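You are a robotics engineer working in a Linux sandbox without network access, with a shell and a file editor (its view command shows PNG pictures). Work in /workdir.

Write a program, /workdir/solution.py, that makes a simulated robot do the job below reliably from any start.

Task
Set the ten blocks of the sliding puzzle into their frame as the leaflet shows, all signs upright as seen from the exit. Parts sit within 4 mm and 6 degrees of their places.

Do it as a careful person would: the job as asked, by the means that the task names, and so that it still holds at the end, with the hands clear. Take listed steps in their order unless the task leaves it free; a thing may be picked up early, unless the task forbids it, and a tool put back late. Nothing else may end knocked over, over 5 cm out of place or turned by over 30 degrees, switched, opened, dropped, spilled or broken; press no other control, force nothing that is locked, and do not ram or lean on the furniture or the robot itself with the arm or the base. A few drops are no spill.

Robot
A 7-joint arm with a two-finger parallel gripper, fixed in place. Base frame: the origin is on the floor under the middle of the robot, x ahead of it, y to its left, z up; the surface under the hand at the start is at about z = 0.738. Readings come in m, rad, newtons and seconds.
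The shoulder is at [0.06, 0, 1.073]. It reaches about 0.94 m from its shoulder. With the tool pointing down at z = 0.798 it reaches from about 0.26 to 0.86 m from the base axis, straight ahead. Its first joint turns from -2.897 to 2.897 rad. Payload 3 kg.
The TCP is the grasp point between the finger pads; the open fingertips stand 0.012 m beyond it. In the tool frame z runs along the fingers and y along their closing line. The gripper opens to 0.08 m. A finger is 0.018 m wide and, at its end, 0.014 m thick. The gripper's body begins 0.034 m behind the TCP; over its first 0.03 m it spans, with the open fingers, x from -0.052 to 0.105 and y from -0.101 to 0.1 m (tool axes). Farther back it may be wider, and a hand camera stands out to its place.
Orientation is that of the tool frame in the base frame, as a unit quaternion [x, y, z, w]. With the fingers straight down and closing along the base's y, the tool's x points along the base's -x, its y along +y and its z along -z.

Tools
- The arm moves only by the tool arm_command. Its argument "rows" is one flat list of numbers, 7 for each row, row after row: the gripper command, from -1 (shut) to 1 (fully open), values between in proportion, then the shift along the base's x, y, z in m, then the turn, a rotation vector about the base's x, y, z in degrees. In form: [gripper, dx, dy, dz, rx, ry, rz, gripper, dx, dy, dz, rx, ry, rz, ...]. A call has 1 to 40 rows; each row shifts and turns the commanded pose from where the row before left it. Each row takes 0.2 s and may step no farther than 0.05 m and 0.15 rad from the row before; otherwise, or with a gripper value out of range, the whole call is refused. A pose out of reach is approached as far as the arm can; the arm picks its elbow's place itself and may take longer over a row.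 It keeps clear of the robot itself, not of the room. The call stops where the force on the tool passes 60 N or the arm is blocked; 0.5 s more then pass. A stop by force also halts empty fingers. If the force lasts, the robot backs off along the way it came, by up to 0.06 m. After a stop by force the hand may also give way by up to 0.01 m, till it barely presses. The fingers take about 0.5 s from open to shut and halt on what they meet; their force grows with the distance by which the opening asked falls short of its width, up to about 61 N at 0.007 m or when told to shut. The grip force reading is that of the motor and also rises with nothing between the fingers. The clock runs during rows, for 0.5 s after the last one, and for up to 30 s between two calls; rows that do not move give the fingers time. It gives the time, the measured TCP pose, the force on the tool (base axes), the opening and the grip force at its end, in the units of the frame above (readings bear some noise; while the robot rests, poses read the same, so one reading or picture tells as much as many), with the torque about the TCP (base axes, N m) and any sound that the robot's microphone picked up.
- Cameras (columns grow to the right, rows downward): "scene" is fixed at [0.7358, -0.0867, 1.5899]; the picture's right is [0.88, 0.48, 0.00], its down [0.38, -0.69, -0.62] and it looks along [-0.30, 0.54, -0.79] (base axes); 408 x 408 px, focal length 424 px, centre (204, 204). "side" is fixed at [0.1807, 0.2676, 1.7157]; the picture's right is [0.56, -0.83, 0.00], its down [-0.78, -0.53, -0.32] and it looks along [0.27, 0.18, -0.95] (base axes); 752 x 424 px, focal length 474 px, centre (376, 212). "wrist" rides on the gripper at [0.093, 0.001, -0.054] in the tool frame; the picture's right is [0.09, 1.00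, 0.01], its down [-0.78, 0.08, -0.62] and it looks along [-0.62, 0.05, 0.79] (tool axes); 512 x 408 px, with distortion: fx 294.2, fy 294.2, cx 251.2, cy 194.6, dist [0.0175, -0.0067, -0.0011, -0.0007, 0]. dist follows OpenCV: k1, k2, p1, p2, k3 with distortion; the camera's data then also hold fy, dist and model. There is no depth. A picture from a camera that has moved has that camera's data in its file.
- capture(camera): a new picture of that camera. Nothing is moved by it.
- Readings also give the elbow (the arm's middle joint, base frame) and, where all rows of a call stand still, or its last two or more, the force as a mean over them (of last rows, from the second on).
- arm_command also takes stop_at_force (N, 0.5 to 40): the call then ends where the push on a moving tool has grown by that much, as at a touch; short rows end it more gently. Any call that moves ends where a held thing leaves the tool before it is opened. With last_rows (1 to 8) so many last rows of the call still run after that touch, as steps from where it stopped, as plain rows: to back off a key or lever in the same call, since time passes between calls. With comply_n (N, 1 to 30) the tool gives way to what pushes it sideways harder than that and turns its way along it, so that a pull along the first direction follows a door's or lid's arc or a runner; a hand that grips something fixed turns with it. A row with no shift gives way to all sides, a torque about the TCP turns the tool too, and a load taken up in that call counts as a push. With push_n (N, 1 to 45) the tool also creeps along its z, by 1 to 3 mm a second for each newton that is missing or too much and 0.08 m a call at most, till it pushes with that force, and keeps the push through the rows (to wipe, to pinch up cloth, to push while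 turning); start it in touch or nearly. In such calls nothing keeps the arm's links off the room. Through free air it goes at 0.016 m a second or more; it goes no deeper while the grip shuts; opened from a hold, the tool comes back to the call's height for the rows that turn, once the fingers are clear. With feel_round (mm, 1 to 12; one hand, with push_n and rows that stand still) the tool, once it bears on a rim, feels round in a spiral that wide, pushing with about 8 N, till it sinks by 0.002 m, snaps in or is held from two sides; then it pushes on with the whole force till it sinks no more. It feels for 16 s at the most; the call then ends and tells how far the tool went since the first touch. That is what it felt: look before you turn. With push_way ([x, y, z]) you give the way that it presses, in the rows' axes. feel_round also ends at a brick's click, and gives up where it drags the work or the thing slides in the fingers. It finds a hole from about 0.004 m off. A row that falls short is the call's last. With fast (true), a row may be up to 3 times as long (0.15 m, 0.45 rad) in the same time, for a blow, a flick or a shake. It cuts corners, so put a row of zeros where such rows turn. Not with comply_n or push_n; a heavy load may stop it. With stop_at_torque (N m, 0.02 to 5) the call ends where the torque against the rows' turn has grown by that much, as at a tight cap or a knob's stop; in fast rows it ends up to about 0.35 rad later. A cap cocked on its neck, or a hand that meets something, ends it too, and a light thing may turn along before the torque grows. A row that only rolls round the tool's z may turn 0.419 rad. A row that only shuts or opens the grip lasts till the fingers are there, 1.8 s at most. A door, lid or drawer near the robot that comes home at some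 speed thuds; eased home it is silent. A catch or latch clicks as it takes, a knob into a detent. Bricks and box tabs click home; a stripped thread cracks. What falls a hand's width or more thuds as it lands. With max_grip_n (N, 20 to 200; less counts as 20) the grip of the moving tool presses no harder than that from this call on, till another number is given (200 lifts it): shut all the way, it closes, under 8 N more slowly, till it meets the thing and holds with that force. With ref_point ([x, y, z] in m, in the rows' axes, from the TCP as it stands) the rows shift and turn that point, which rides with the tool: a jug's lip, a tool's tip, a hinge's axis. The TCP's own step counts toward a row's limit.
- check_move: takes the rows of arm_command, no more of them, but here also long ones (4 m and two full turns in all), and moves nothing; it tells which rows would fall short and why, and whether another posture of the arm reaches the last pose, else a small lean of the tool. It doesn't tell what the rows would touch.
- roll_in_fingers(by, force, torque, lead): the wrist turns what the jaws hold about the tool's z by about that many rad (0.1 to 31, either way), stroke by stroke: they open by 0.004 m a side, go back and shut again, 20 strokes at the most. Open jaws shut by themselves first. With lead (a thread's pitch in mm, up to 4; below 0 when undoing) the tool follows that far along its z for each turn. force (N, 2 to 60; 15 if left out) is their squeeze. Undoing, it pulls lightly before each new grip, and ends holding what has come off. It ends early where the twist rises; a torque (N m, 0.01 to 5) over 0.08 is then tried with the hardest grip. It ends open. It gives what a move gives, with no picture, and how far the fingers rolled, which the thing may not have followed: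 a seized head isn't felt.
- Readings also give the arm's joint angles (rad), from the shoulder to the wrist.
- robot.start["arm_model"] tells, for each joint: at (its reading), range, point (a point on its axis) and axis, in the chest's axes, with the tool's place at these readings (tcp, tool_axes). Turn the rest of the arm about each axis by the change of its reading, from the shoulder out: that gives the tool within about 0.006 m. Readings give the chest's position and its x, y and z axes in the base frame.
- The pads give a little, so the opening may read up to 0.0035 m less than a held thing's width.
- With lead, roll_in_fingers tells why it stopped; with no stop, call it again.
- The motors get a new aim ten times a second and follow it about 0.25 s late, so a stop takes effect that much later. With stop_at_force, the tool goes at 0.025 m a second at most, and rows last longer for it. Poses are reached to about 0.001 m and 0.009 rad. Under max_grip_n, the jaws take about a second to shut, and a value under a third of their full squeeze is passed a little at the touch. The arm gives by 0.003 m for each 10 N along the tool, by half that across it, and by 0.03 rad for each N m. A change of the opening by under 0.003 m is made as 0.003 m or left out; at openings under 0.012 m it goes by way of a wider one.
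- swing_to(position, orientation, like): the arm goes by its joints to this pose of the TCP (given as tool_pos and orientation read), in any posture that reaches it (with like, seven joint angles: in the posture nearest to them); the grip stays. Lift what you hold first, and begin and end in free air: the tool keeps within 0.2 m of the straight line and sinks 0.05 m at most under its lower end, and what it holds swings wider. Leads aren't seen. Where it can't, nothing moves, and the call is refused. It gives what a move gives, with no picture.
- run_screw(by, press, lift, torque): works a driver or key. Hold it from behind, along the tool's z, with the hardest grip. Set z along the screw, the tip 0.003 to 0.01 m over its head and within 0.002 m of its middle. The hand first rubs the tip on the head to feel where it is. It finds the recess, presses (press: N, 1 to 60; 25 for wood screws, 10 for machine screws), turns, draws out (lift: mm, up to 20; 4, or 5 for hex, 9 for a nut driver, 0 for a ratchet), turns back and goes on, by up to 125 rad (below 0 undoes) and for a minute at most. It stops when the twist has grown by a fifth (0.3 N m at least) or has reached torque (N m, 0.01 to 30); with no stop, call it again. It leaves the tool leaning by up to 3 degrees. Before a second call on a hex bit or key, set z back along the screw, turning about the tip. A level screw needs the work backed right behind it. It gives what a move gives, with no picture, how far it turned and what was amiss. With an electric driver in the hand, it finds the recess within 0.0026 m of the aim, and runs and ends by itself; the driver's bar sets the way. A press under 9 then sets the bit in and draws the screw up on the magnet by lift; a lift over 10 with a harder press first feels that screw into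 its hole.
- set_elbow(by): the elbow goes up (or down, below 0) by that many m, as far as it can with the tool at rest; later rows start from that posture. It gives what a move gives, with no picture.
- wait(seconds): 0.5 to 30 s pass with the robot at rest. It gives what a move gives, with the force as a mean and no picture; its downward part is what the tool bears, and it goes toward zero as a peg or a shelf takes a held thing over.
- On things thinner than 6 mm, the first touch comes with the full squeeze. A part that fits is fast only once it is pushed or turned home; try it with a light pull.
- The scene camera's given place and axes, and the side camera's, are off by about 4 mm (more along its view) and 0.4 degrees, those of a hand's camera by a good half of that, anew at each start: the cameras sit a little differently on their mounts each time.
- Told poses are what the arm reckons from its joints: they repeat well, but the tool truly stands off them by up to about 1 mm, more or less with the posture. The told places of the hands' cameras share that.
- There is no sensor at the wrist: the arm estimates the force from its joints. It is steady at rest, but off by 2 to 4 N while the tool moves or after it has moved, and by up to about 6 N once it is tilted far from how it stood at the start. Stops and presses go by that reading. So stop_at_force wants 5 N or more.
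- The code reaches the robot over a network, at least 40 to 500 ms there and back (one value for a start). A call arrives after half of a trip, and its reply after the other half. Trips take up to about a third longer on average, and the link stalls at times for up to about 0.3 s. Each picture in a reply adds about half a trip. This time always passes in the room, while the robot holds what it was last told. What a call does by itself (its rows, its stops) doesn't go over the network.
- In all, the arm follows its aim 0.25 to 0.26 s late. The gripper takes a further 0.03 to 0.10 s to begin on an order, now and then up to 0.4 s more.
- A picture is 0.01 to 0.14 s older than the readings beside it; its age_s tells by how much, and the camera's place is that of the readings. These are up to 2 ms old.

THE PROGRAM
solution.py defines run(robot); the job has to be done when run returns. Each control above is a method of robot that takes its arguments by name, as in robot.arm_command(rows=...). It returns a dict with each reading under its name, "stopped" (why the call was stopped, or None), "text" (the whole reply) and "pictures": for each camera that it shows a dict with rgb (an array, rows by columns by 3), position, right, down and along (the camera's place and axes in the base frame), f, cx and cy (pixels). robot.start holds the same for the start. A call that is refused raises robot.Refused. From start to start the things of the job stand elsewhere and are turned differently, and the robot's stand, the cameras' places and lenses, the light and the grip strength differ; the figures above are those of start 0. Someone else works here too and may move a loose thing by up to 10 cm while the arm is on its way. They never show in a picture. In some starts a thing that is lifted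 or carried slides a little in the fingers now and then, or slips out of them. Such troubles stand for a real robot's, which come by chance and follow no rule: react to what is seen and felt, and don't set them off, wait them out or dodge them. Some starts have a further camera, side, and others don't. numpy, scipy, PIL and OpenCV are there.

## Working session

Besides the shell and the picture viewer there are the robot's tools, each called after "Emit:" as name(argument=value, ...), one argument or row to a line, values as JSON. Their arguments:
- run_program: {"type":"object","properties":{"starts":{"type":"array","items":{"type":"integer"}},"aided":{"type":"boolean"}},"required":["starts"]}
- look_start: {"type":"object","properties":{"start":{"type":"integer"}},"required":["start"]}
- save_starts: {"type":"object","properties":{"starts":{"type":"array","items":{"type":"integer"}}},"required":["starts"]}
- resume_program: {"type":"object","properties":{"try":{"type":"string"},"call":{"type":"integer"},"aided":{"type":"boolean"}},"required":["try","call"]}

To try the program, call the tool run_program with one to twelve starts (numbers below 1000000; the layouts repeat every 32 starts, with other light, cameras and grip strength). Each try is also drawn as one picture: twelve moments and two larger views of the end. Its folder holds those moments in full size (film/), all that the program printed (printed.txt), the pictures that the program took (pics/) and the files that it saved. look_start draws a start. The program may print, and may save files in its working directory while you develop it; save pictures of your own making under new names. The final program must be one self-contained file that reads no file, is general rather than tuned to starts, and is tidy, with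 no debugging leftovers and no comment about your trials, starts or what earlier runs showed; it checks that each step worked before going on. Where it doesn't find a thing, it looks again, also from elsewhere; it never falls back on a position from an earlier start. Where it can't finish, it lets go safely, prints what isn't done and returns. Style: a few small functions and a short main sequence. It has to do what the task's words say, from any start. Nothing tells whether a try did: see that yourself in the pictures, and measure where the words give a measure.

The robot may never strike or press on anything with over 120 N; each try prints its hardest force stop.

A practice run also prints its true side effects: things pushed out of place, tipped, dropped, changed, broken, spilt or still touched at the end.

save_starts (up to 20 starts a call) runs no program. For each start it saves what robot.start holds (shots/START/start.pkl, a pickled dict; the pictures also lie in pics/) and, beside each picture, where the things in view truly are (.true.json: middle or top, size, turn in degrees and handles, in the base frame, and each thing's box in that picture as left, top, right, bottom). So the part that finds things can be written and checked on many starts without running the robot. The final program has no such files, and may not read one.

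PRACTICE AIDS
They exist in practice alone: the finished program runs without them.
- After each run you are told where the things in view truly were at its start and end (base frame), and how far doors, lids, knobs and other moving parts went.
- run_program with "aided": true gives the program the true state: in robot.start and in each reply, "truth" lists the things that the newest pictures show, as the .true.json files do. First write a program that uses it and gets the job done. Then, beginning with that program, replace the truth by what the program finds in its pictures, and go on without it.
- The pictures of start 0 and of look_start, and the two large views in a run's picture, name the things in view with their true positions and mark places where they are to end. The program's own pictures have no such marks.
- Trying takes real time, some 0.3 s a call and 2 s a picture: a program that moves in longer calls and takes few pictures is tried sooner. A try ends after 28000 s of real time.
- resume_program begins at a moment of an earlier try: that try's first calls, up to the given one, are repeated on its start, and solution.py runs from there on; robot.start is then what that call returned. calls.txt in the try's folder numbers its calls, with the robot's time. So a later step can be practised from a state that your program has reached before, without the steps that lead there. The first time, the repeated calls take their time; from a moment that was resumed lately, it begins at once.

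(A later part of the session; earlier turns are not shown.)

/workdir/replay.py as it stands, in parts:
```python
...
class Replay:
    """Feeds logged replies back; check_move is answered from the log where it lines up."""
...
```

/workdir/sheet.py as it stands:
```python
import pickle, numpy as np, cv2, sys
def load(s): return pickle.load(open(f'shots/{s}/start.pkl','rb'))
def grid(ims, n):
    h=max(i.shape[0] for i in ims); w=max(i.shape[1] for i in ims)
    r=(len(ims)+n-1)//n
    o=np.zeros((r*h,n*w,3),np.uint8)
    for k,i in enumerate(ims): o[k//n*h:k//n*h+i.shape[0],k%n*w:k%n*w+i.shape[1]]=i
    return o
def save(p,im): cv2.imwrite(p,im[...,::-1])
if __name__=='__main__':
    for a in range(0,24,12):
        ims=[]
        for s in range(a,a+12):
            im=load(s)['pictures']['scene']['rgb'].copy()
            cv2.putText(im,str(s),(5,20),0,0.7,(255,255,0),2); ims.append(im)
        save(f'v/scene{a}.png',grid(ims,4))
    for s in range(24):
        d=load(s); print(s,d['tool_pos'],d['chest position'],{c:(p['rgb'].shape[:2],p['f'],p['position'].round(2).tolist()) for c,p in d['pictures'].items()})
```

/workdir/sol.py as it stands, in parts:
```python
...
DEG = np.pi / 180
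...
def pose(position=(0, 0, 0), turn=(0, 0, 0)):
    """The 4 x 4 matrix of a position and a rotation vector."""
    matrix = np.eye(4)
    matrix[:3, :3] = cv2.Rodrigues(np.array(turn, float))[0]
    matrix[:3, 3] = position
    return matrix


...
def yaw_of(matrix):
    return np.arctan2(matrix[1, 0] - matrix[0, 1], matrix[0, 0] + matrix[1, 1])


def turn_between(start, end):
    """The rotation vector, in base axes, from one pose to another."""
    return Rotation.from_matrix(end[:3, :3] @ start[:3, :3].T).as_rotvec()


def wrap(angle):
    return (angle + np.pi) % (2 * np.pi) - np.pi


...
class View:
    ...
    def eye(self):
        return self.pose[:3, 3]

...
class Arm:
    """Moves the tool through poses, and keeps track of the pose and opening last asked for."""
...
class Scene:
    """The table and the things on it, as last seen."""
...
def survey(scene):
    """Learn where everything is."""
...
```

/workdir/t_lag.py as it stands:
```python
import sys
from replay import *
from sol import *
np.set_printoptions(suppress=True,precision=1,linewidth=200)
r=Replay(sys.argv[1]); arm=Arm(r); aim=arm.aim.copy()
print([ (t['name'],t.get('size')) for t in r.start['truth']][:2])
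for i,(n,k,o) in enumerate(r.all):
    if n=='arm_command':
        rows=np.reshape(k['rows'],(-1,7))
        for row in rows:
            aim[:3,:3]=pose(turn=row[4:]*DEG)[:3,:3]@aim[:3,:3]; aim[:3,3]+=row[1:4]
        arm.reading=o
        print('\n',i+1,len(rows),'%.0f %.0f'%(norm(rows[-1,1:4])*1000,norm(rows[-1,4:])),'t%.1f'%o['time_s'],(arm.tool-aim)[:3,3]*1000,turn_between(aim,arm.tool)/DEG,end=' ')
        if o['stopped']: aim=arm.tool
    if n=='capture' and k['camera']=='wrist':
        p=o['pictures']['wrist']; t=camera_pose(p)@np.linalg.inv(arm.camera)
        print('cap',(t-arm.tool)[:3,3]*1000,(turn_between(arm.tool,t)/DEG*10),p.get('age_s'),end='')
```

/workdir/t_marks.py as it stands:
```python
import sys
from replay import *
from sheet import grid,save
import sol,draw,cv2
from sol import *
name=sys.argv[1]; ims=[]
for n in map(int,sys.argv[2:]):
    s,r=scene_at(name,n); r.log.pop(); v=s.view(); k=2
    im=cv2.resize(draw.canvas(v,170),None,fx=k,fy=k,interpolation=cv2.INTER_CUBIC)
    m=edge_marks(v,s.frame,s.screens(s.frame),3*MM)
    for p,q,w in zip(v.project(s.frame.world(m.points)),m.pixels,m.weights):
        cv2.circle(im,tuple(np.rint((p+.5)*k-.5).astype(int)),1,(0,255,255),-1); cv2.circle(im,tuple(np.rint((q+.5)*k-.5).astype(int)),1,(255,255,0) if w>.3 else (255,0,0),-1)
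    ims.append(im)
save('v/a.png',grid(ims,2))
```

Emit:
run_program(
  starts=[13,0,2,4,6,8],
  aided=true,
)

```text
start 13: the program ran to its end; ended at 362 s after 236 calls; force stops 0; side effects: none; picture: runs/012_start13/film.png
truly, at the start (base frame, m): puzzle frame middle [0.498, 0.454, 0.74], turned -51.0 degrees; big red block middle [0.269, 0.602, 0.741], turned 141.0 degrees; wide green block middle [0.52, 0.269, 0.741], turned -150.0 degrees; long blue block middle [0.457, 0.707, 0.741], turned -54.0 degrees; long blue block middle [0.377, 0.513, 0.741], turned 45.0 degrees; long blue block middle [0.773, 0.364, 0.741], turned -61.0 degrees; long blue block middle [0.601, 0.592, 0.741], turned 145.0 degrees; small yellow block middle [0.668, 0.355, 0.741], turned -86.0 degrees; small yellow block middle [0.524, 0.612, 0.741], turned 76.0 degrees; small yellow block middle [0.432, 0.314, 0.741], turned -45.0 degrees; small yellow block middle [0.692, 0.281, 0.741], turned -59.0 degrees; room door lever middle [-0.162, 0.469, 1.011], turned to -0.0 degrees (shut 0.0, open 40.0)
truly, at the end (base frame, m): puzzle frame middle [0.5, 0.454, 0.74], turned -51.0 degrees; big red block middle [0.533, 0.482, 0.75], turned -51.0 degrees; wide green block middle [0.5, 0.456, 0.75], turned -51.0 degrees; long blue block middle [0.561, 0.448, 0.75], turned -51.0 degrees; long blue block middle [0.507, 0.516, 0.75], turned -51.0 degrees; long blue block middle [0.462, 0.48, 0.75], turned -51.0 degrees; long blue block middle [0.517, 0.412, 0.75], turned -51.0 degrees; small yellow block middle [0.469, 0.449, 0.75], turned -52.0 degrees; small yellow block middle [0.429, 0.454, 0.75], turned -51.0 degrees; small yellow block middle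 [0.488, 0.426, 0.75], turned -52.0 degrees; small yellow block middle [0.484, 0.385, 0.75], turned -52.0 degrees; leaflet middle [0.747, 0.644, 0.858], turned -48.0 degrees; small tea glass middle [0.839, 0.329, 0.758], turned -50.0 degrees; drip dish middle [0.788, 0.158, 0.741], turned -73.0 degrees; small tea glass middle [0.893, 0.285, 0.758], turned -50.0 degrees
truly, parts that move: room door lever turns from 0 (shut) to 40 (open) degrees: -0 at the start, -0 to -0 on the way, -0 at the end
[-0.2 -1.1 -1.1] [-0.9 -1.1 -0.8] [3.4, -0.8, 1.8]
  placed [[-0.6, -0.1], [0.5, -1.4], [-0.3, 0.5], [0.5, 0.2], [-0.7, 0.7]]
152 ('blue', 1.5, -0.5) direct cost 2.7 tilt -24 drop 0.0 [0.602 0.591 0.741]
width blue 27.5 28.06 21.9
  in hand [0.2 0.3 0.1] 0.983 0.0 1.0
  slid [ 1.3 -0.1 -1.1] [1.  0.1 1. ] 0.89 1.0
  frame True [1.1 0.8 0. ] -0.0 0.86 0.1
  lag [ 1.   1.4 -0.2] [0.7 1.7 0.6] [-0.8, 1.0, 3.0]
  placed [[-0.6, -0.1], [0.5, -1.4], [-0.3, 0.5], [0.5, 0.2], [-0.8, 1.2], [0.7, 1.4]]
167 ('yellow', -0.5, -1) direct cost 5.0 tilt 0 drop 6.8 [0.669 0.355 0.741]
width yellow 27.2 28.06 21.8
  in hand [-0.  -2.1  0. ] 0.99 0.75 1.0
  slid [ 0.7  0.5 -0.6] [-0.4  0.7  0.3] 0.73 1.0
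  frame True [-0.2  0.7  0. ] -0.0 0.66 0.07
  lag [-0.3  2.3 -1. ] [ 0.1  2.9 -0.5] [-0.5, -3.4, 2.4]
  placed [[-0.8, -0.2], [-1.7, 0.6], [-0.5, 0.2], [0.5, -0.1], [-1.0, 0.8], [0.6, 0.6], [-0.3, 0.9]]
182 ('yellow', 0.5, -1) direct cost 5.0 tilt 0 drop 6.8 [0.432 0.314 0.741]
width yellow 27.2 28.06 22.1
  in hand [0.4 0.3 0. ] 0.985 0.45 1.0
   [189] stopped: stopped in row 4: the held thing left the tool; the commanded pose is now the measured one [2.6, -1.2, -2.0]
MISHAP 189 the yellow block is not in the fingers
191 ('yellow', 0.5, -1) direct cost 5.0 tilt 0 drop 6.8 [0.432 0.313 0.741]
width yellow 27.2 28.06 21.5
  in hand [ 0.2 -0.5  0. ] 0.983 0.47 1.0
  slid [ 0.2 -0.5 -0. ] [ 0.   0.  -0.3] 0.48 1.0
  frame True [-0.6 -0.9  0. ] 0.2 0.68 0.14
  lag [-0.3  0.1 -0.3] [-0.3 -0.4  0. ] [-0.1, -0.3, 2.2]
  placed [[-0.2, 0.6], [-1.2, 1.2], [-0.5, 0.2], [0.8, 0.2], [-0.8, 1.3], [0.9, 1.1], [0.0, 1.5], [1.5, 1.3]]
206 ('yellow', -1.5, -2) direct cost 0.1 tilt -8 drop 0.0 [0.525 0.611 0.741]
width yellow 27.5 28.06 22.1
  in hand [ 0.1 -1.5  0. ] 0.992 0.69 1.0
  slid [0.4 0.1 0.1] [ 0.4  0.1 -0.1] 0.83 0.96
  frame True [0.5 1.6 0. ] -0.1 0.61 0.12
  lag [-0.5 -1.3  2.3] [-0.2 -1.5  1.8] [2.4, -2.2, 3.6]
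  placed [[-0.2, 0.6], [-1.6, 0.4], [-0.5, 0.2], [0.8, 0.2], [-1.0, 0.6], [0.4, 0.1], [-0.3, 0.7], [1.1, 0.4], [-0.9, 1.0]]
221 ('yellow', 1.5, -2) direct cost 3.0 tilt -16 drop 0.0 [0.692 0.281 0.741]
width yellow 26.9 28.06 21.7
  in hand [0.  1.5 0. ] 0.987 0.82 1.0
  slid [ 0.6  0.6 -0.4] [ 0.1  0.5 -0.2] 0.79 0.89
  frame True [-0.3  0.2  0. ] 0.1 0.68 0.12
  lag [-1.7 -2.1  1. ] [-1.3 -2.3  1.4] [1.0, -0.8, 2.6]
  placed [[-0.2, 0.6], [-1.6, 0.4], [-0.5, 0.2], [0.8, 0.2], [-0.8, 0.5], [0.7, 0.5], [-0.3, 0.7], [0.4, 0.7], [-1.1, 1.0], [0.7, 0.9]]
calls 236 cpu 41

start 0: the program ran to its end; ended at 77 s after 51 calls; force stops 0; side effects: none; picture: runs/012_start0/film.png
truly, at the start (base frame, m): puzzle frame middle [0.53, 0.399, 0.747], turned -27.0 degrees; big red block middle [0.407, 0.285, 0.748], turned -139.0 degrees; wide green block middle [0.373, 0.687, 0.748], turned 43.0 degrees; long blue block middle [0.443, 0.579, 0.748], turned -130.0 degrees; long blue block middle [0.538, 0.543, 0.748], turned -29.0 degrees; long blue block middle [0.304, 0.285, 0.748], turned -143.0 degrees; long blue block middle [0.329, 0.474, 0.748], turned -162.0 degrees; small yellow block middle [0.543, 0.226, 0.748], turned -45.0 degrees; small yellow block middle [0.707, 0.426, 0.748], turned -98.0 degrees; small yellow block middle [0.611, 0.187, 0.748], turned 27.0 degrees; small yellow block middle [0.674, 0.473, 0.748], turned 42.0 degrees; drip dish middle [0.742, 0.16, 0.748], turned -78.0 degrees; stand foot middle [0.877, -0.097, 0.767], turned -14.0 degrees
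truly, at the end (base frame, m): puzzle frame middle [0.479, 0.403, 0.747], turned -21.0 degrees; big red block middle [0.407, 0.285, 0.748], turned -139.0 degrees; wide green block middle [0.373, 0.687, 0.748], turned 43.0 degrees; long blue block middle [0.443, 0.579, 0.748], turned -130.0 degrees; long blue block middle [0.538, 0.543, 0.748], turned -29.0 degrees; long blue block middle [0.304, 0.285, 0.748], turned -143.0 degrees; long blue block middle [0.329, 0.474, 0.748], turned -162.0 degrees; small yellow block middle [0.543, 0.226, 0.748], turned -45.0 degrees; small yellow block middle [0.707, 0.426, 0.748], turned -98.0 degrees; small yellow block middle [0.611, 0.187, 0.748], turned 27.0 degrees; small yellow block middle [0.674, 0.473, 0.748], turned 42.0 degrees; drip dish middle [0.742, 0.16, 0.748], turned -78.0 degrees; small tea glass middle [0.867, 0.316, 0.768], turned 0.0 degrees; leaflet middle [0.772, 0.594, 0.871], turned -51.0 degrees; small tea glass middle [0.884, 0.224, 0.768], turned -51.0 degrees; small tea glass middle [0.902, 0.142, 0.768], turned -24.0 degrees
rough 0.7344840112753871 0.9895084088438364 0.7185261003070624
Traceback (most recent call last):
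  File "solution.py", line 1545, in run
    try: _run(r)
         ~~~~^^^
  File "solution.py", line 1509, in run
    survey(scene)
    ~~~~~~^^^^^^^
  File "solution.py", line 1349, in survey
    calibrate(scene, sightings, views, touch_table(scene), 0.1 * MM)
                                       ~~~~~~~~~~~^^^^^^^
  File "solution.py", line 1322, in touch_table
    travel(scene, shifted(tool, UP * CARRY))
    ~~~~~~^^^^^^^^^^^^^^^^^^^^^^^^^^^^^^^^^^
  File "solution.py", line 1231, in travel
    raise Mishap(f"the hand was stopped on its way: {scene.arm.reading['stopped']}")
<run_path>.Mishap: the hand was stopped on its way: None
calls 51 cpu 19

start 2: the program ran to its end; ended at 174 s after 86 calls; force stops 0; side effects: puzzle block is still touched; picture: runs/012_start2/film.png
truly, at the start (base frame, m): puzzle frame middle [0.676, -0.174, 0.741], turned -108.0 degrees; big red block middle [0.611, -0.001, 0.742], turned -138.0 degrees; wide green block middle [0.815, -0.086, 0.742], turned -77.0 degrees; long blue block middle [0.534, -0.392, 0.742], turned 120.0 degrees; long blue block middle [0.785, -0.333, 0.742], turned 150.0 degrees; long blue block middle [0.801, 0.024, 0.742], turned 68.0 degrees; long blue block middle [0.83, -0.228, 0.742], turned -19.0 degrees; small yellow block middle [0.651, 0.132, 0.742], turned -174.0 degrees; small yellow block middle [0.508, -0.196, 0.742], turned -85.0 degrees; small yellow block middle [0.487, -0.139, 0.742], turned 71.0 degrees; small yellow block middle [0.552, -0.31, 0.742], turned 7.0 degrees; room door lever middle [0.177, 0.325, 1.012], turned to -0.0 degrees (shut 0.0, open 40.0)
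truly, at the end (base frame, m): puzzle frame middle [0.676, -0.174, 0.741], turned -109.0 degrees; big red block middle [0.72, -0.19, 0.752], turned -109.0 degrees; wide green block middle [0.677, -0.175, 0.752], turned -109.0 degrees; long blue block middle [0.735, -0.138, 0.761], turned -108.0 degrees; long blue block middle [0.785, -0.333, 0.742], turned 150.0 degrees; long blue block middle [0.801, 0.024, 0.742], turned 68.0 degrees; long blue block middle [0.83, -0.228, 0.742], turned -19.0 degrees; small yellow block middle [0.651, 0.132, 0.742], turned -174.0 degrees; small yellow block middle [0.508, -0.196, 0.742], turned -85.0 degrees; small yellow block middle [0.487, -0.139, 0.742], turned 71.0 degrees; small yellow block middle [0.552, -0.31, 0.742], turned 7.0 degrees; leaflet middle [0.974, -0.159, 0.854], turned -93.0 degrees; small tea glass middle [0.851, -0.446, 0.761], turned -70.0 degrees; drip dish middle [0.629, -0.52, 0.742], turned -132.0 degrees; small tea glass middle [0.829, -0.535, 0.761], turned -74.0 degrees
truly, parts that move: room door lever turns from 0 (shut) to 40 (open) degrees: -0 at the start, -0 to -0 on the way, -0 at the end
rough 0.737853838671398 1.0495131789481424 0.6184331797235023
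   [44] stopped: stopped in row 35: the force on the tool changed by as much as was asked; the commanded pose now lies on the row's line, as far along as the tool got [-0.4, 0.5, 2.6]
0.732 1.0664 [('r', 0.99), ('g', 0.96), ('b', 0.98), ('b', 0.98), ('b', 0.95), ('b', 0.96), ('y', 0.95), ('y', 0.99), ('y', 0.99), ('y', 0.0)] [0.76 0.67 0.65 0.58 0.57 0.31]
45 ('red', 0, 1.5) direct cost 0.1 tilt 0 drop 0.0 [ 0.612 -0.001  0.743]
width red 60.5 61.21 28.2
  in hand [-0.9 -0.  -0. ] 1.009 0.9 1.0
  slid [ 0.4 -0.  -0.3] [ 0.1 -0.4  0.4] 0.92 1.0
  frame True [-0.1  0.1  0. ] 0.2 0.59 0.1
  lag [ 0.3 -0.1 -0.4] [ 0.4 -0.4 -0.1] [0.0, 0.1, 0.3]
  placed [[-0.2, -0.1]]
60 ('green', 0, 0) direct cost 0.1 tilt -8 drop 0.0 [ 0.817 -0.086  0.743]
width green 60.2 61.21 28.3
  in hand [-0.5 -0.6 -0.1] 1.0 0.81 0.94
  slid [-0.1  0.2  0. ] [-0.5 -0.2 -1.2] 0.94 0.97
  frame True [ 0.2 -0.1  0. ] -0.0 0.7 0.06
  lag [ 0.3 -0.9 -0.8] [ 0.1 -0.5 -0.9] [-2.2, 1.1, 2.7]
  placed [[0.5, 0.7], [-0.0, 1.0]]
75 ('blue', -1.5, 1.5) direct cost 0.0 tilt 0 drop 0.0 [ 0.534 -0.392  0.743]
width blue 60.2 61.21 28.9
  in hand [-1.  -0.8 -0. ] 1.004 0.91 1.0
  slid [ 0.6  0.  -0.9] [0.1 0.6 0.4] 0.91 1.0
  frame True [-8.6  0.2  0. ] -0.1 0.71 0.15
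   [86] stopped: stopped in row 24: the force on the tool changed by as much as was asked; the commanded pose now lies on the row's line, as far along as the tool got [-0.5, 1.6, 0.6]
MISHAP 86 the blue block met something on its way in
calls 86 cpu 30

start 4: the program ran to its end; ended at 65 s after 43 calls; force stops 0; side effects: none; picture: runs/012_start4/film.png
truly, at the start (base frame, m): puzzle frame middle [0.15, 0.649, 0.751], turned -96.0 degrees; big red block middle [-0.049, 0.604, 0.751], turned -36.0 degrees; wide green block middle [0.216, 0.35, 0.751], turned -151.0 degrees; long blue block middle [0.104, 0.346, 0.751], turned 173.0 degrees; long blue block middle [0.235, 0.473, 0.751], turned 57.0 degrees; long blue block middle [-0.019, 0.717, 0.751], turned -109.0 degrees; long blue block middle [0.319, 0.535, 0.751], turned 74.0 degrees; small yellow block middle [0.086, 0.796, 0.751], turned -63.0 degrees; small yellow block middle [0.105, 0.473, 0.751], turned -2.0 degrees; small yellow block middle [0.361, 0.687, 0.751], turned -161.0 degrees; small yellow block middle [0.345, 0.761, 0.751], turned 97.0 degrees
truly, at the end (base frame, m): puzzle frame middle [0.15, 0.649, 0.751], turned -96.0 degrees; big red block middle [-0.049, 0.604, 0.751], turned -36.0 degrees; wide green block middle [0.216, 0.35, 0.751], turned -151.0 degrees; long blue block middle [0.104, 0.346, 0.751], turned 173.0 degrees; long blue block middle [0.235, 0.473, 0.751], turned 57.0 degrees; long blue block middle [-0.019, 0.717, 0.751], turned -109.0 degrees; long blue block middle [0.319, 0.535, 0.751], turned 74.0 degrees; small yellow block middle [0.086, 0.796, 0.751], turned -63.0 degrees; small yellow block middle [0.105, 0.473, 0.751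], turned -2.0 degrees; small yellow block middle [0.361, 0.687, 0.751], turned -161.0 degrees; small yellow block middle [0.345, 0.761, 0.751], turned 97.0 degrees; leaflet middle [0.222, 0.922, 0.872], turned -7.0 degrees
rough 0.7436307550377538 0.9524904292825416 0.727854855923159
Traceback (most recent call last):
  File "solution.py", line 1545, in run
    try: _run(r)
         ~~~~^^^
  File "solution.py", line 1509, in run
    survey(scene)
    ~~~~~~^^^^^^^
  File "solution.py", line 1349, in survey
    calibrate(scene, sightings, views, touch_table(scene), 0.1 * MM)
                                       ~~~~~~~~~~~^^^^^^^
  File "solution.py", line 1324, in touch_table
    raise Mishap("the table is not at the height where it was seen")
<run_path>.Mishap: the table is not at the height where it was seen
calls 43 cpu 18

start 6: the program ran to its end; ended at 174 s after 106 calls; force stops 0; side effects: puzzle block is still touched; picture: runs/012_start6/film.png
truly, at the start (base frame, m): puzzle frame middle [0.666, 0.068, 0.752], turned 83.0 degrees; big red block middle [0.635, -0.088, 0.753], turned -25.0 degrees; wide green block middle [0.59, 0.176, 0.753], turned 2.0 degrees; long blue block middle [0.773, 0.225, 0.753], turned -118.0 degrees; long blue block middle [0.486, -0.038, 0.753], turned 178.0 degrees; long blue block middle [0.779, -0.026, 0.753], turned 175.0 degrees; long blue block middle [0.791, -0.134, 0.753], turned -12.0 degrees; small yellow block middle [0.7, 0.3, 0.753], turned -22.0 degrees; small yellow block middle [0.818, 0.105, 0.753], turned 76.0 degrees; small yellow block middle [0.479, 0.139, 0.753], turned -64.0 degrees; small yellow block middle [0.709, -0.112, 0.753], turned 109.0 degrees; small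 tea glass middle [0.757, -0.207, 0.774], turned -52.0 degrees; drip dish middle [0.63, -0.353, 0.754], turned -50.0 degrees
truly, at the end (base frame, m): puzzle frame middle [0.666, 0.068, 0.752], turned 83.0 degrees; big red block middle [0.626, 0.076, 0.762], turned 83.0 degrees; wide green block middle [0.666, 0.071, 0.762], turned 82.0 degrees; long blue block middle [0.773, 0.225, 0.753], turned -118.0 degrees; long blue block middle [0.635, 0.118, 0.77], turned 83.0 degrees; long blue block middle [0.621, 0.034, 0.762], turned 83.0 degrees; long blue block middle [0.791, -0.134, 0.753], turned -12.0 degrees; small yellow block middle [0.7, 0.3, 0.753], turned -22.0 degrees; small yellow block middle [0.818, 0.105, 0.753], turned 76.0 degrees; small yellow block middle [0.479, 0.139, 0.753], turned -64.0 degrees; small yellow block middle [0.709, -0.112, 0.753], turned 109.0 degrees; leaflet middle [0.951, 0.073, 0.87], turned -85.0 degrees; small tea glass middle [0.757, -0.207, 0.774], turned -52.0 degrees
rough 0.7428785324438659 0.9116159900452043 0.6753986332574032
   [44] stopped: stopped in row 18: the force on the tool changed by as much as was asked; the commanded pose now lies on the row's line, as far along as the tool got [0.5, -0.6, 2.3]
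0.744 0.9194 [('r', 0.99), ('g', 0.99), ('b', 0.96), ('b', 0.98), ('b', 0.98), ('y', 0.98), ('y', 0.96), ('y', 0.98), ('y', 0.98), ('b', 0.98)] [0.76 0.86 0.79 0.63 0.58]
45 ('red', 0, 1.5) direct cost 0.0 tilt 0 drop 0.0 [ 0.635 -0.089  0.753]
width red 52.1 52.78 29.9
  in hand [-0.  -0.5 -0. ] 0.992 0.96 1.0
  slid [ 0.3  0.2 -0. ] [0.1 0.3 0.2] 0.97 1.0
  frame True [-0.3  0.   0. ] 0.1 0.58 0.15
  lag [ 0.5 -1.9 -1.1] [ 0.8 -1.9 -0.8] [1.0, -0.5, 1.1]
  placed [[0.7, 0.7]]
60 ('green', 0, 0) direct cost 0.0 tilt 0 drop 0.0 [0.589 0.176 0.753]
MISHAP 62 the hand was stopped on its way: None
65 ('green', 0, 0) direct cost 0.0 tilt 0 drop 0.0 [0.589 0.176 0.753]
width green 52.1 52.78 30.2
  in hand [-0.5 -0.6 -0. ] 0.992 0.97 1.0
  slid [ 0.3 -0.4  0.2] [0.3 0.4 0.4] 0.94 0.99
  frame True [ 0.7 -0.1  0. ] 0.1 0.53 0.17
  lag [-0.9  0.9  1. ] [-0.7  0.1  0.7] [0.9, 0.1, 1.1]
  placed [[0.4, 0.8], [-1.0, 0.9]]
80 ('blue', -1.5, 1.5) direct cost 0.0 tilt 0 drop 0.0 [ 0.779 -0.026  0.753]
width blue 52.1 52.78 30.1
  in hand [-0.1 -0.7 -0. ] 0.993 0.96 1.0
  slid [-0.   0.5  1.7] [-0.   0.   0.3] 0.96 1.0
  frame True [1.5 0.8 0. ] -0.0 0.55 0.09
  lag [0.7 0.2 0.6] [1.6 0.2 0.8] [1.8, 1.3, 1.0]
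  placed [[0.9, -0.4], [0.6, -0.1], [-0.6, 0.3]]
95 ('blue', 1.5, 1.5) direct cost 0.0 tilt 0 drop 0.0 [ 0.486 -0.038  0.753]
width blue 52.1 52.78 29.8
  in hand [-0.3 -1.6 -0. ] 0.991 0.97 1.0
  slid [-0.2 -0.  -0.5] [0.3 0.4 0.2] 0.97 1.0
  frame True [5.9 0.3 0. ] 0.0 0.57 0.1
   [106] stopped: stopped in row 23: the force on the tool changed by as much as was asked; the commanded pose now lies on the row's line, as far along as the tool got [0.5, 0.8, 1.4]
MISHAP 106 the blue block met something on its way in
calls 106 cpu 29

start 8: the program ran to its end; ended at 172 s after 101 calls; force stops 0; side effects: puzzle block is still touched; picture: runs/012_start8/film.png
truly, at the start (base frame, m): puzzle frame middle [0.42, 0.556, 0.743], turned -38.0 degrees; big red block middle [0.297, 0.822, 0.744], turned 65.0 degrees; wide green block middle [0.2, 0.717, 0.744], turned -53.0 degrees; long blue block middle [0.225, 0.574, 0.744], turned 146.0 degrees; long blue block middle [0.368, 0.376, 0.744], turned -19.0 degrees; long blue block middle [0.591, 0.568, 0.744], turned 174.0 degrees; long blue block middle [0.439, 0.714, 0.744], turned 92.0 degrees; small yellow block middle [0.516, 0.481, 0.744], turned 78.0 degrees; small yellow block middle [0.33, 0.444, 0.744], turned 52.0 degrees; small yellow block middle [0.26, 0.49, 0.744], turned -178.0 degrees; small yellow block middle [0.545, 0.393, 0.744], turned -85.0 degrees; room door lever middle [-0.28, 0.445, 1.014], turned to -0.0 degrees (shut 0.0, open 40.0)
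truly, at the end (base frame, m): puzzle frame middle [0.42, 0.556, 0.743], turned -38.0 degrees; big red block middle [0.449, 0.593, 0.754], turned -38.0 degrees; wide green block middle [0.427, 0.56, 0.788], turned -38.0 degrees; long blue block middle [0.225, 0.574, 0.744], turned 146.0 degrees; long blue block middle [0.368, 0.376, 0.744], turned -19.0 degrees; long blue block middle [0.591, 0.568, 0.744], turned 174.0 degrees; long blue block middle [0.439, 0.714, 0.744], turned 92.0 degrees; small yellow block middle [0.516, 0.481, 0.744], turned 78.0 degrees; small yellow block middle [0.33, 0.444, 0.744], turned 52.0 degrees; small yellow block middle [0.26, 0.49, 0.744], turned -178.0 degrees; small yellow block middle [0.545, 0.393, 0.744], turned -85.0 degrees; leaflet middle [0.606, 0.793, 0.858], turned -39.0 degrees; small tea glass middle [0.767, 0.545, 0.762], turned -21.0 degrees; drip dish middle [0.697, 0.314, 0.743], turned -44.0 degrees; small tea glass middle [0.79, 0.479, 0.762], turned -44.0 degrees; small tea glass middle [0.835, 0.401, 0.762], turned -39.0 degrees
truly, parts that move: room door lever turns from 0 (shut) to 40 (open) degrees: -0 at the start, -0 to -0 on the way, -0 at the end
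rough 0.7371000361170106 1.0596575166221605 0.720353982300885
   [71] stopped: stopped in row 26: the force on the tool changed by as much as was asked; the commanded pose now lies on the row's line, as far along as the tool got [0.4, 1.1, 0.9]
0.7333 1.0665 [('g', 0.98), ('b', 0.96), ('b', 0.97), ('b', 0.97), ('b', 0.97), ('y', 0.96), ('y', 0.97), ('y', 0.95), ('y', 0.96), ('y', 0.0), ('r', 0.98)] [0.76 0.83 0.82 0.76 0.59 0.3 ]
72 ('red', 0, 1.5) direct cost 1.8 tilt -24 drop 0.0 [0.296 0.822 0.744]
width red 60.6 61.21 30.4
  in hand [ 0.9 -1.3  0.4] 1.005 0.9 0.96
  slid [ 0.1 -0.1 -0.8] [-0.4 -1.5 -0.5] 0.97 0.97
  frame True [ 4.6 -0.5  0. ] 0.4 0.84 0.11
  lag [1.5 0.3 0.9] [0.3 0.9 2.2] [-1.1, 0.7, 2.4]
  placed [[-0.9, 0.2]]
87 ('green', 0, 0) direct cost 0.0 tilt 0 drop 0.0 [0.199 0.716 0.744]
MISHAP 89 the hand was stopped on its way: None
91 ('green', 0, 0) direct cost 0.0 tilt 0 drop 0.0 [0.195 0.715 0.744]
width green 60.6 61.21 30.2
  in hand [ 0.9 -0.2  0. ] 0.984 0.92 1.0
  slid [ 0.2  0.1 -0.3] [ 0.  -1.6 -0.2] 0.0 1.0
MISHAP 101 the frame is not where it was
calls 101 cpu 26
```

```bash
cd /workdir && python3 t_lag.py 0 | cut -c1-62; python3 t_lag.py 4 | cut -c1-62 | tail -8;  python3 - <<'EOF'
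from replay import *
r=Replay(0); print(r.all[-1][2]['text']); print(np.round(r.all[-1][1]['rows'][:7],5)); print([ (n,o['text']) for n,k,o in r.all if n=='check_move'][-1])
EOF
python3 t_marks.py 2 85; cp v/a.png v/b.png; python3 t_marks.py 6 105; cp v/a.png v/c.png; python3 t_marks.py 8 82 101; python3 -c "
import cv2,numpy as np
a=np.vstack([np.hstack([cv2.imread('v/b.png')[:,:1024],cv2.imread('v/c.png')[:,:1024]]),cv2.imread('v/a.png')]); cv2.imwrite('v/a.png',cv2.resize(a,None,fx=.85,fy=.85,interpolation=cv2.INTER_AREA))"
```

```text
[('puzzle frame', [0.141, 0.17, 0.018]), ('big red block', [0.

 3 12 29 3 t4.7 [ 0.3 -0.6  0.2] [-0.2  0.2 -0.2] cap [0.3 0.1
 6 7 0 6 t7.3 [ 0.4 -0.3  0.1] [ 0.2 -0.  -0.2] cap [0.2 0.3 0
 9 13 0 6 t10.9 [ 0.2 -0.4  0.1] [-0.2 -0.3 -0.2] cap [ 0.1 -0
 12 10 29 0 t17.6 [0.1 0.2 1.2] [ 0.1 -0.  -0.2] cap [-0.  -0.
 15 8 27 2 t20.4 [-0.1 -1.   0.2] [-0.2 -0.2 -0.2] cap [0.1 0.
 18 11 27 5 t23.7 [0.9 0.4 0.6] [-0.2 -0.2 -0.2] cap [-0.5 -0.
 21 9 28 4 t26.6 [ 2.2 -0.   0.6] [ 0.2 -0.1 -0.1] cap [-0.7  
 24 10 19 6 t41.2 [1.5 0.9 0.4] [ 0.1 -0.2 -0.1] cap [ 0.3  0.
 27 13 13 6 t45.2 [ 1.1  0.9 -0. ] [ 0.1  0.2 -0.4] cap [-0.2 
 30 13 3 6 t49.1 [ 0.7  0.9 -0.3] [-0.   0.1  0.1] cap [-0.1  
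 33 5 9 6 t51.6 [0.1 1.3 0.3] [0.1 0.  0.1] cap [ 0.2 -0.2 -0.
 36 15 8 6 t56.0 [ 0.2  0.6 -0.2] [ 0.3 -0.1  0.2] cap [-0.1  
 39 14 3 6 t60.1 [0.9 1.5 0.2] [-0.1 -0.2 -0.1] cap [-0.3  0.2
 42 28 5 6 t67.1 [ 2.2  0.4 -0.3] [ 0.  -0.1 -0.1] cap [-0.4  
 45 13 13 6 t71.1 [ 2.4  0.5 -0.7] [-0.2 -0.1 -0.1] cap [ 0.1 
 48 13 3 6 t75.0 [ 2.  -0.3 -0.4] [ 0.1 -0.  -0. ] cap [ 0.3 -
 51 5 26 2 t77.4 [ 2.9 -0.8 -0.9] [ 0.3  0.1 -0.3] 
 24 9 16 6 t38.6 [-0.9 -1.5  1.7] [ 0.2  0.3 -0.1] cap [ 0.4  
 27 13 12 6 t42.3 [-0.6 -1.5  1.6] [-0.1  0.  -0. ] cap [-0.1 
 30 13 3 6 t46.0 [-1.3 -2.6  0.8] [-0.3  0.   0.5] cap [0.2 0.
 33 3 9 6 t47.9 [-1.5 -2.3  0.7] [ 0.   0.2 -0.2] cap [ 0.1 -0
 36 14 4 6 t51.8 [-0.6 -2.7  2.1] [-0.1 -0.1  0. ] cap [ 0.  -
 39 14 4 6 t55.7 [-1.3 -2.2  2.5] [ 0.2 -0.3  0.2] cap [ 0.3 -
 42 26 6 6 t62.1 [ 0.2 -2.3  2.7] [0.2 0.2 0. ] 
 43 9 4 0 t64.5 [ 0.2 -1.4  3.2] [0.2 0.2 0.2] 
time_s: 77.4
tool_pos: [0.6109, 0.3494, 0.7906]
orientation: [-0.278, 0.961, 0.003, 0.0]
force: [-1.4, 0.3, 0.4]
wrist_torque: [0.03, -0.25, -0.13]
gripper_width: 0.0205
gripper_force: 0.1
joint angles: [0.197, 0.77, 0.393, 1.773, -0.426, 0.684, 0.262]
elbow: [0.3231, 0.0851, 1.2472]
joints allow a turn about the tool's z of: [2.618, -4.189]
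chest position: [-0.0001, 0.0001, 1.073]
chest axes: [[1.0, 0.0, 0.0], [0.0, 1.0, -0.0001], [0.0, 0.0001, 1.0]]
[-0.5      0.02246 -0.01215 -0.00673 -0.56523  0.84363 -2.25337]
('check_move', 'every row is in reach')
```

View /workdir/v/a.png

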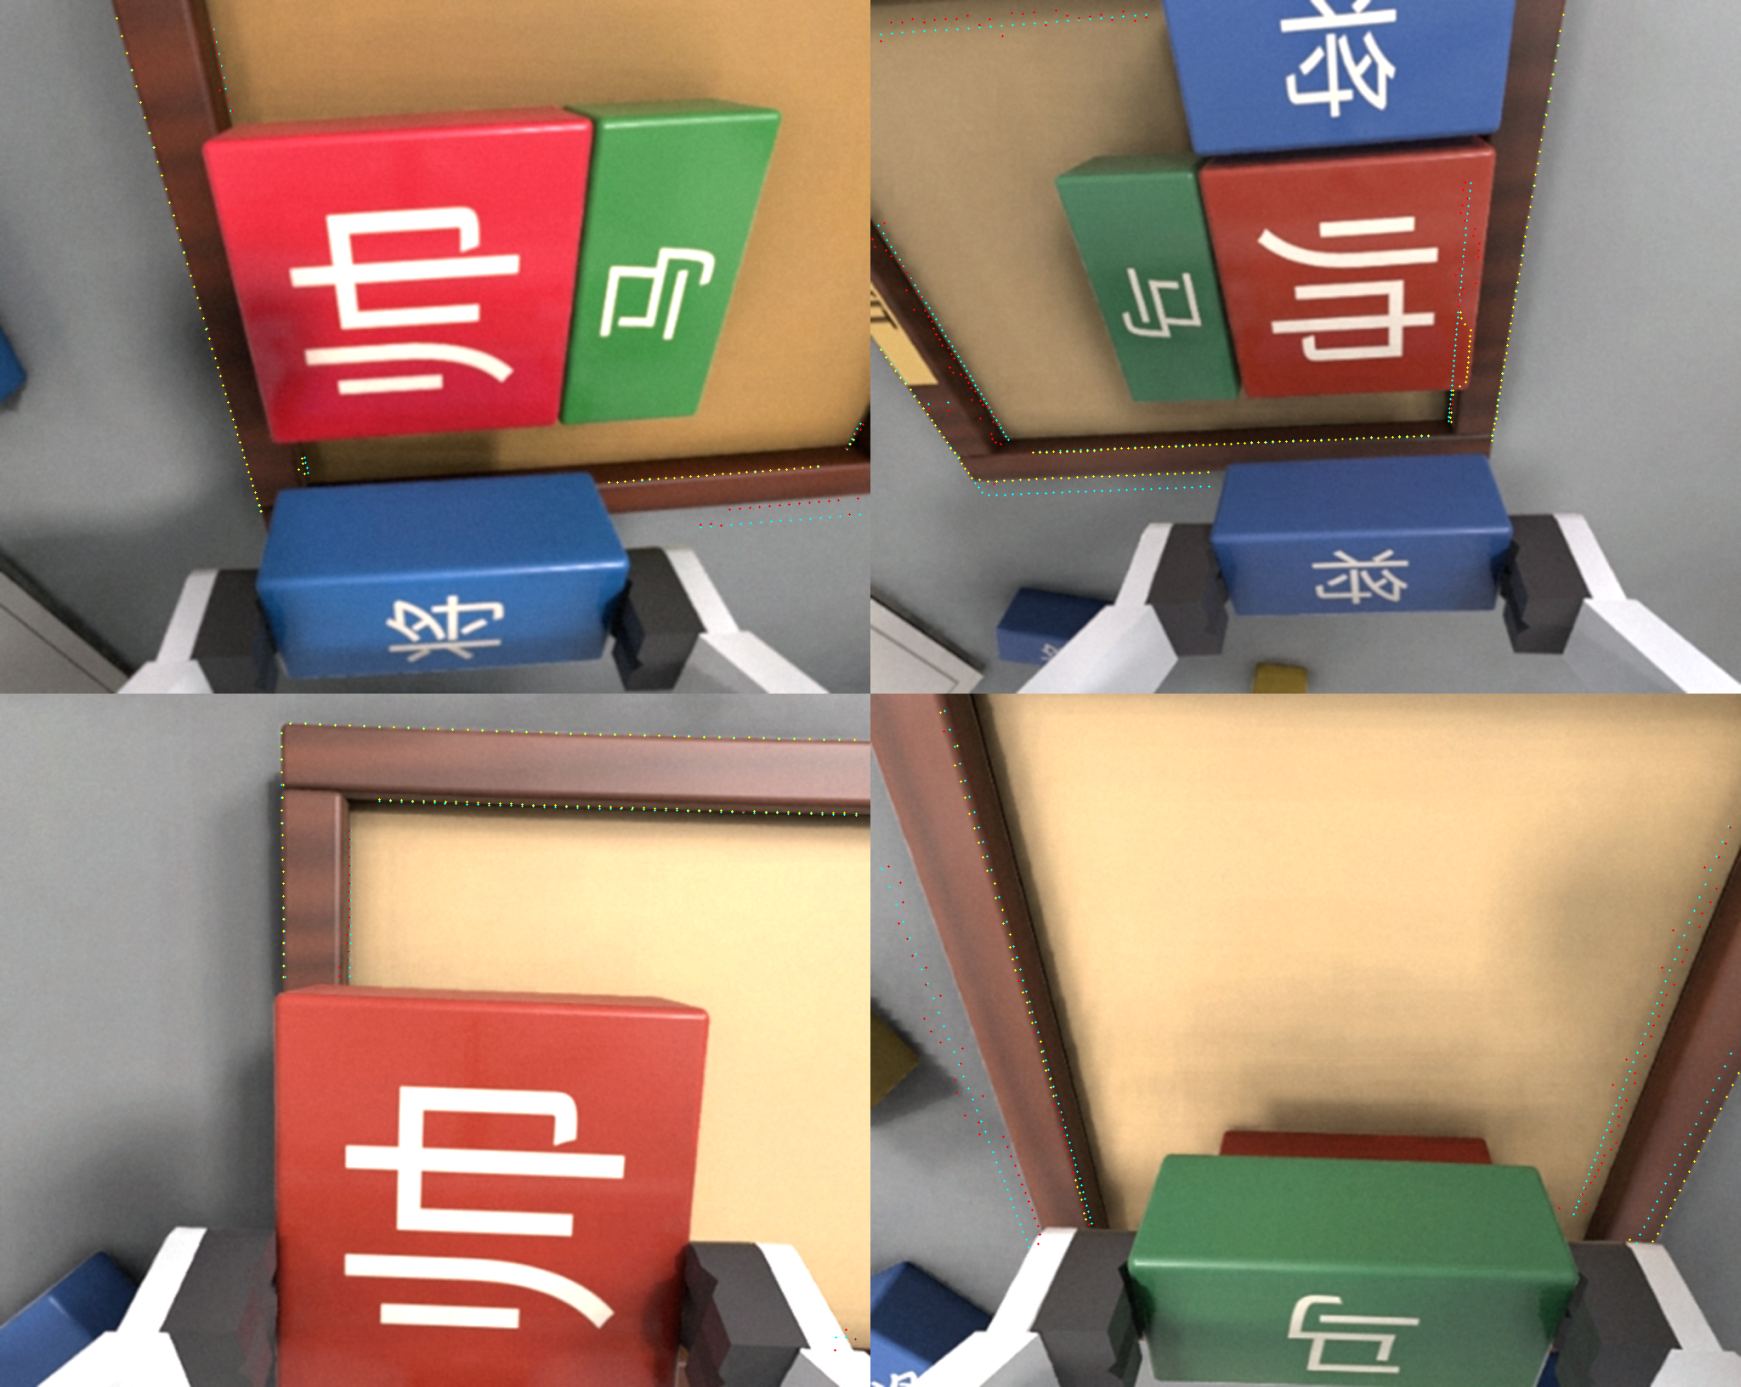

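```bash
cd /workdir && cat > t_lag2.py <<'EOF'
import sys
from replay import *
from sol import *
np.set_printoptions(suppress=True,precision=2,linewidth=200)
for name in sys.argv[1:]:
  r=Replay(name); out=[]
  for dec in (9,5,4):
    arm=Arm(r); aim=arm.aim.copy(); E=[]
    for i,(n,k,o) in enumerate(r.all):
        if n=='arm_command':
            rows=np.reshape(k['rows'],(-1,7)).round(dec)
            for row in rows:
                aim[:3,:3]=pose(turn=row[4:]*DEG)[:3,:3]@aim[:3,:3]; aim[:3,3]+=row[1:4]
            arm.reading=o
            if o['stopped']: break
            E.append([*((arm.tool-aim)[:3,3]*1000),*(turn_between(aim,arm.tool)/DEG)])
    out.append(np.std(E,0))
  print(name,*out)
EOF
python3 t_lag2.py 0 2 4 6 8 13
cat > t_cal.py <<'EOF'
import sys,io,contextlib
from replay import *
import sol
from sol import *
np.set_printoptions(suppress=True,precision=1,linewidth=200)
for name in sys.argv[1:]:
    r=Replay(name); sc=Scene(Arm(r)); lf=sol.locate_frame; L=[]
    def hook(scene,view,reach):
        f=lf(scene,view,reach); F=[t for t in r.log[-1][2]['truth'] if 'frame' in t['name']]
        if F: L.append((len(r.log),None if f is None else (np.r_[(f.centre-F[0]['centre'])*1000,wrap(yaw_of(f.pose)-F[0]['yaw']*DEG)/DEG],round(float(f.outline_match),2))))
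        return f
    sol.locate_frame=hook
    try:
        with contextlib.redirect_stdout(io.StringIO()): survey(sc)
    except (End,Mishap): pass
    sol.locate_frame=lf
    print(name,sc.mount[:3,3]*1000,turn_between(np.eye(4),sc.mount)/DEG)
    for l in L: print('  ',*l)
EOF
python3 t_cal.py 8 6
```

```text
0 [0.93 0.72 0.5  0.18 0.14 0.15] [0.92 0.7  0.42 0.18 0.14 0.15] [0.34 0.33 0.35 0.18 0.14 0.15]
2 [0.6  0.4  0.66 0.18 0.12 0.15] [0.63 0.43 0.61 0.18 0.12 0.15] [0.27 0.33 0.23 0.18 0.12 0.15]
4 [0.61 0.79 1.04 0.17 0.16 0.19] [0.61 0.77 0.98 0.17 0.16 0.19] [0.28 0.3  0.35 0.17 0.16 0.19]
6 [0.5  0.61 0.35 0.14 0.16 0.2 ] [0.5  0.63 0.36 0.14 0.16 0.2 ] [0.29 0.39 0.3  0.14 0.16 0.2 ]
8 [0.52 1.94 0.5  0.12 0.14 0.16] [0.55 2.   0.5  0.12 0.14 0.16] [0.34 0.26 0.38 0.12 0.14 0.16]
13 [0.46 0.75 0.64 0.14 0.13 0.13] [0.5  0.71 0.63 0.14 0.13 0.13] [0.35 0.22 0.37 0.14 0.13 0.13]
8 [-0.9 -6.2  1.1] [-1.  -0.1 -0.4]
   22 (array([ -9.5, -10.1,  24.6,   0.2]), 0.86)
   25 (array([-2. ,  0.7,  4.8,  0.3]), 0.87)
   28 (array([-0.7,  1.9,  3.4,  0.2]), 0.56)
   31 (array([-2.9,  0.5,  5.3, -0.8]), 0.47)
   34 (array([2.2, 5.3, 3.2, 0.2]), 0.56)
   37 (array([ 0.7, -1.6,  3.2,  0.3]), 0.47)
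   40 (array([1.8, 0. , 3.8, 0.3]), 0.69)
   43 (array([-1.9,  0.4,  5.1,  0.3]), 0.88)
   46 None
   49 (array([-1.1,  1.8,  5.2, -1. ]), 0.42)
   52 (array([2.2, 5.3, 3.6, 0.3]), 0.53)
   55 (array([-3.6,  1.7,  3.3,  0.3]), 0.46)
   58 (array([ 1.9, -0.1,  3.8,  0.3]), 0.61)
   61 (array([-1.6,  0.6,  4.8,  0.3]), 0.82)
   64 None
   67 (array([-2.7,  0.5,  5.2, -0.7]), 0.46)
6 [-0.2 -3.4 -1.2] [ 0.  -0.1  0. ]
   22 (array([ 20.3,   3.3, -31.5,   0.1]), 0.91)
   25 (array([3. , 1.3, 3.3, 0.1]), 0.91)
   28 (array([ 1.2, -2.7,  2.2,  0.1]), 0.71)
   31 (array([2.6, 0.7, 2.5, 0.3]), 0.63)
   34 (array([3.3, 0.9, 1. , 0.2]), 0.62)
   37 (array([-0.7,  3.5,  1.7,  0.2]), 0.7)
   40 (array([-3.9, -0.3,  2.1,  0.2]), 0.63)
```

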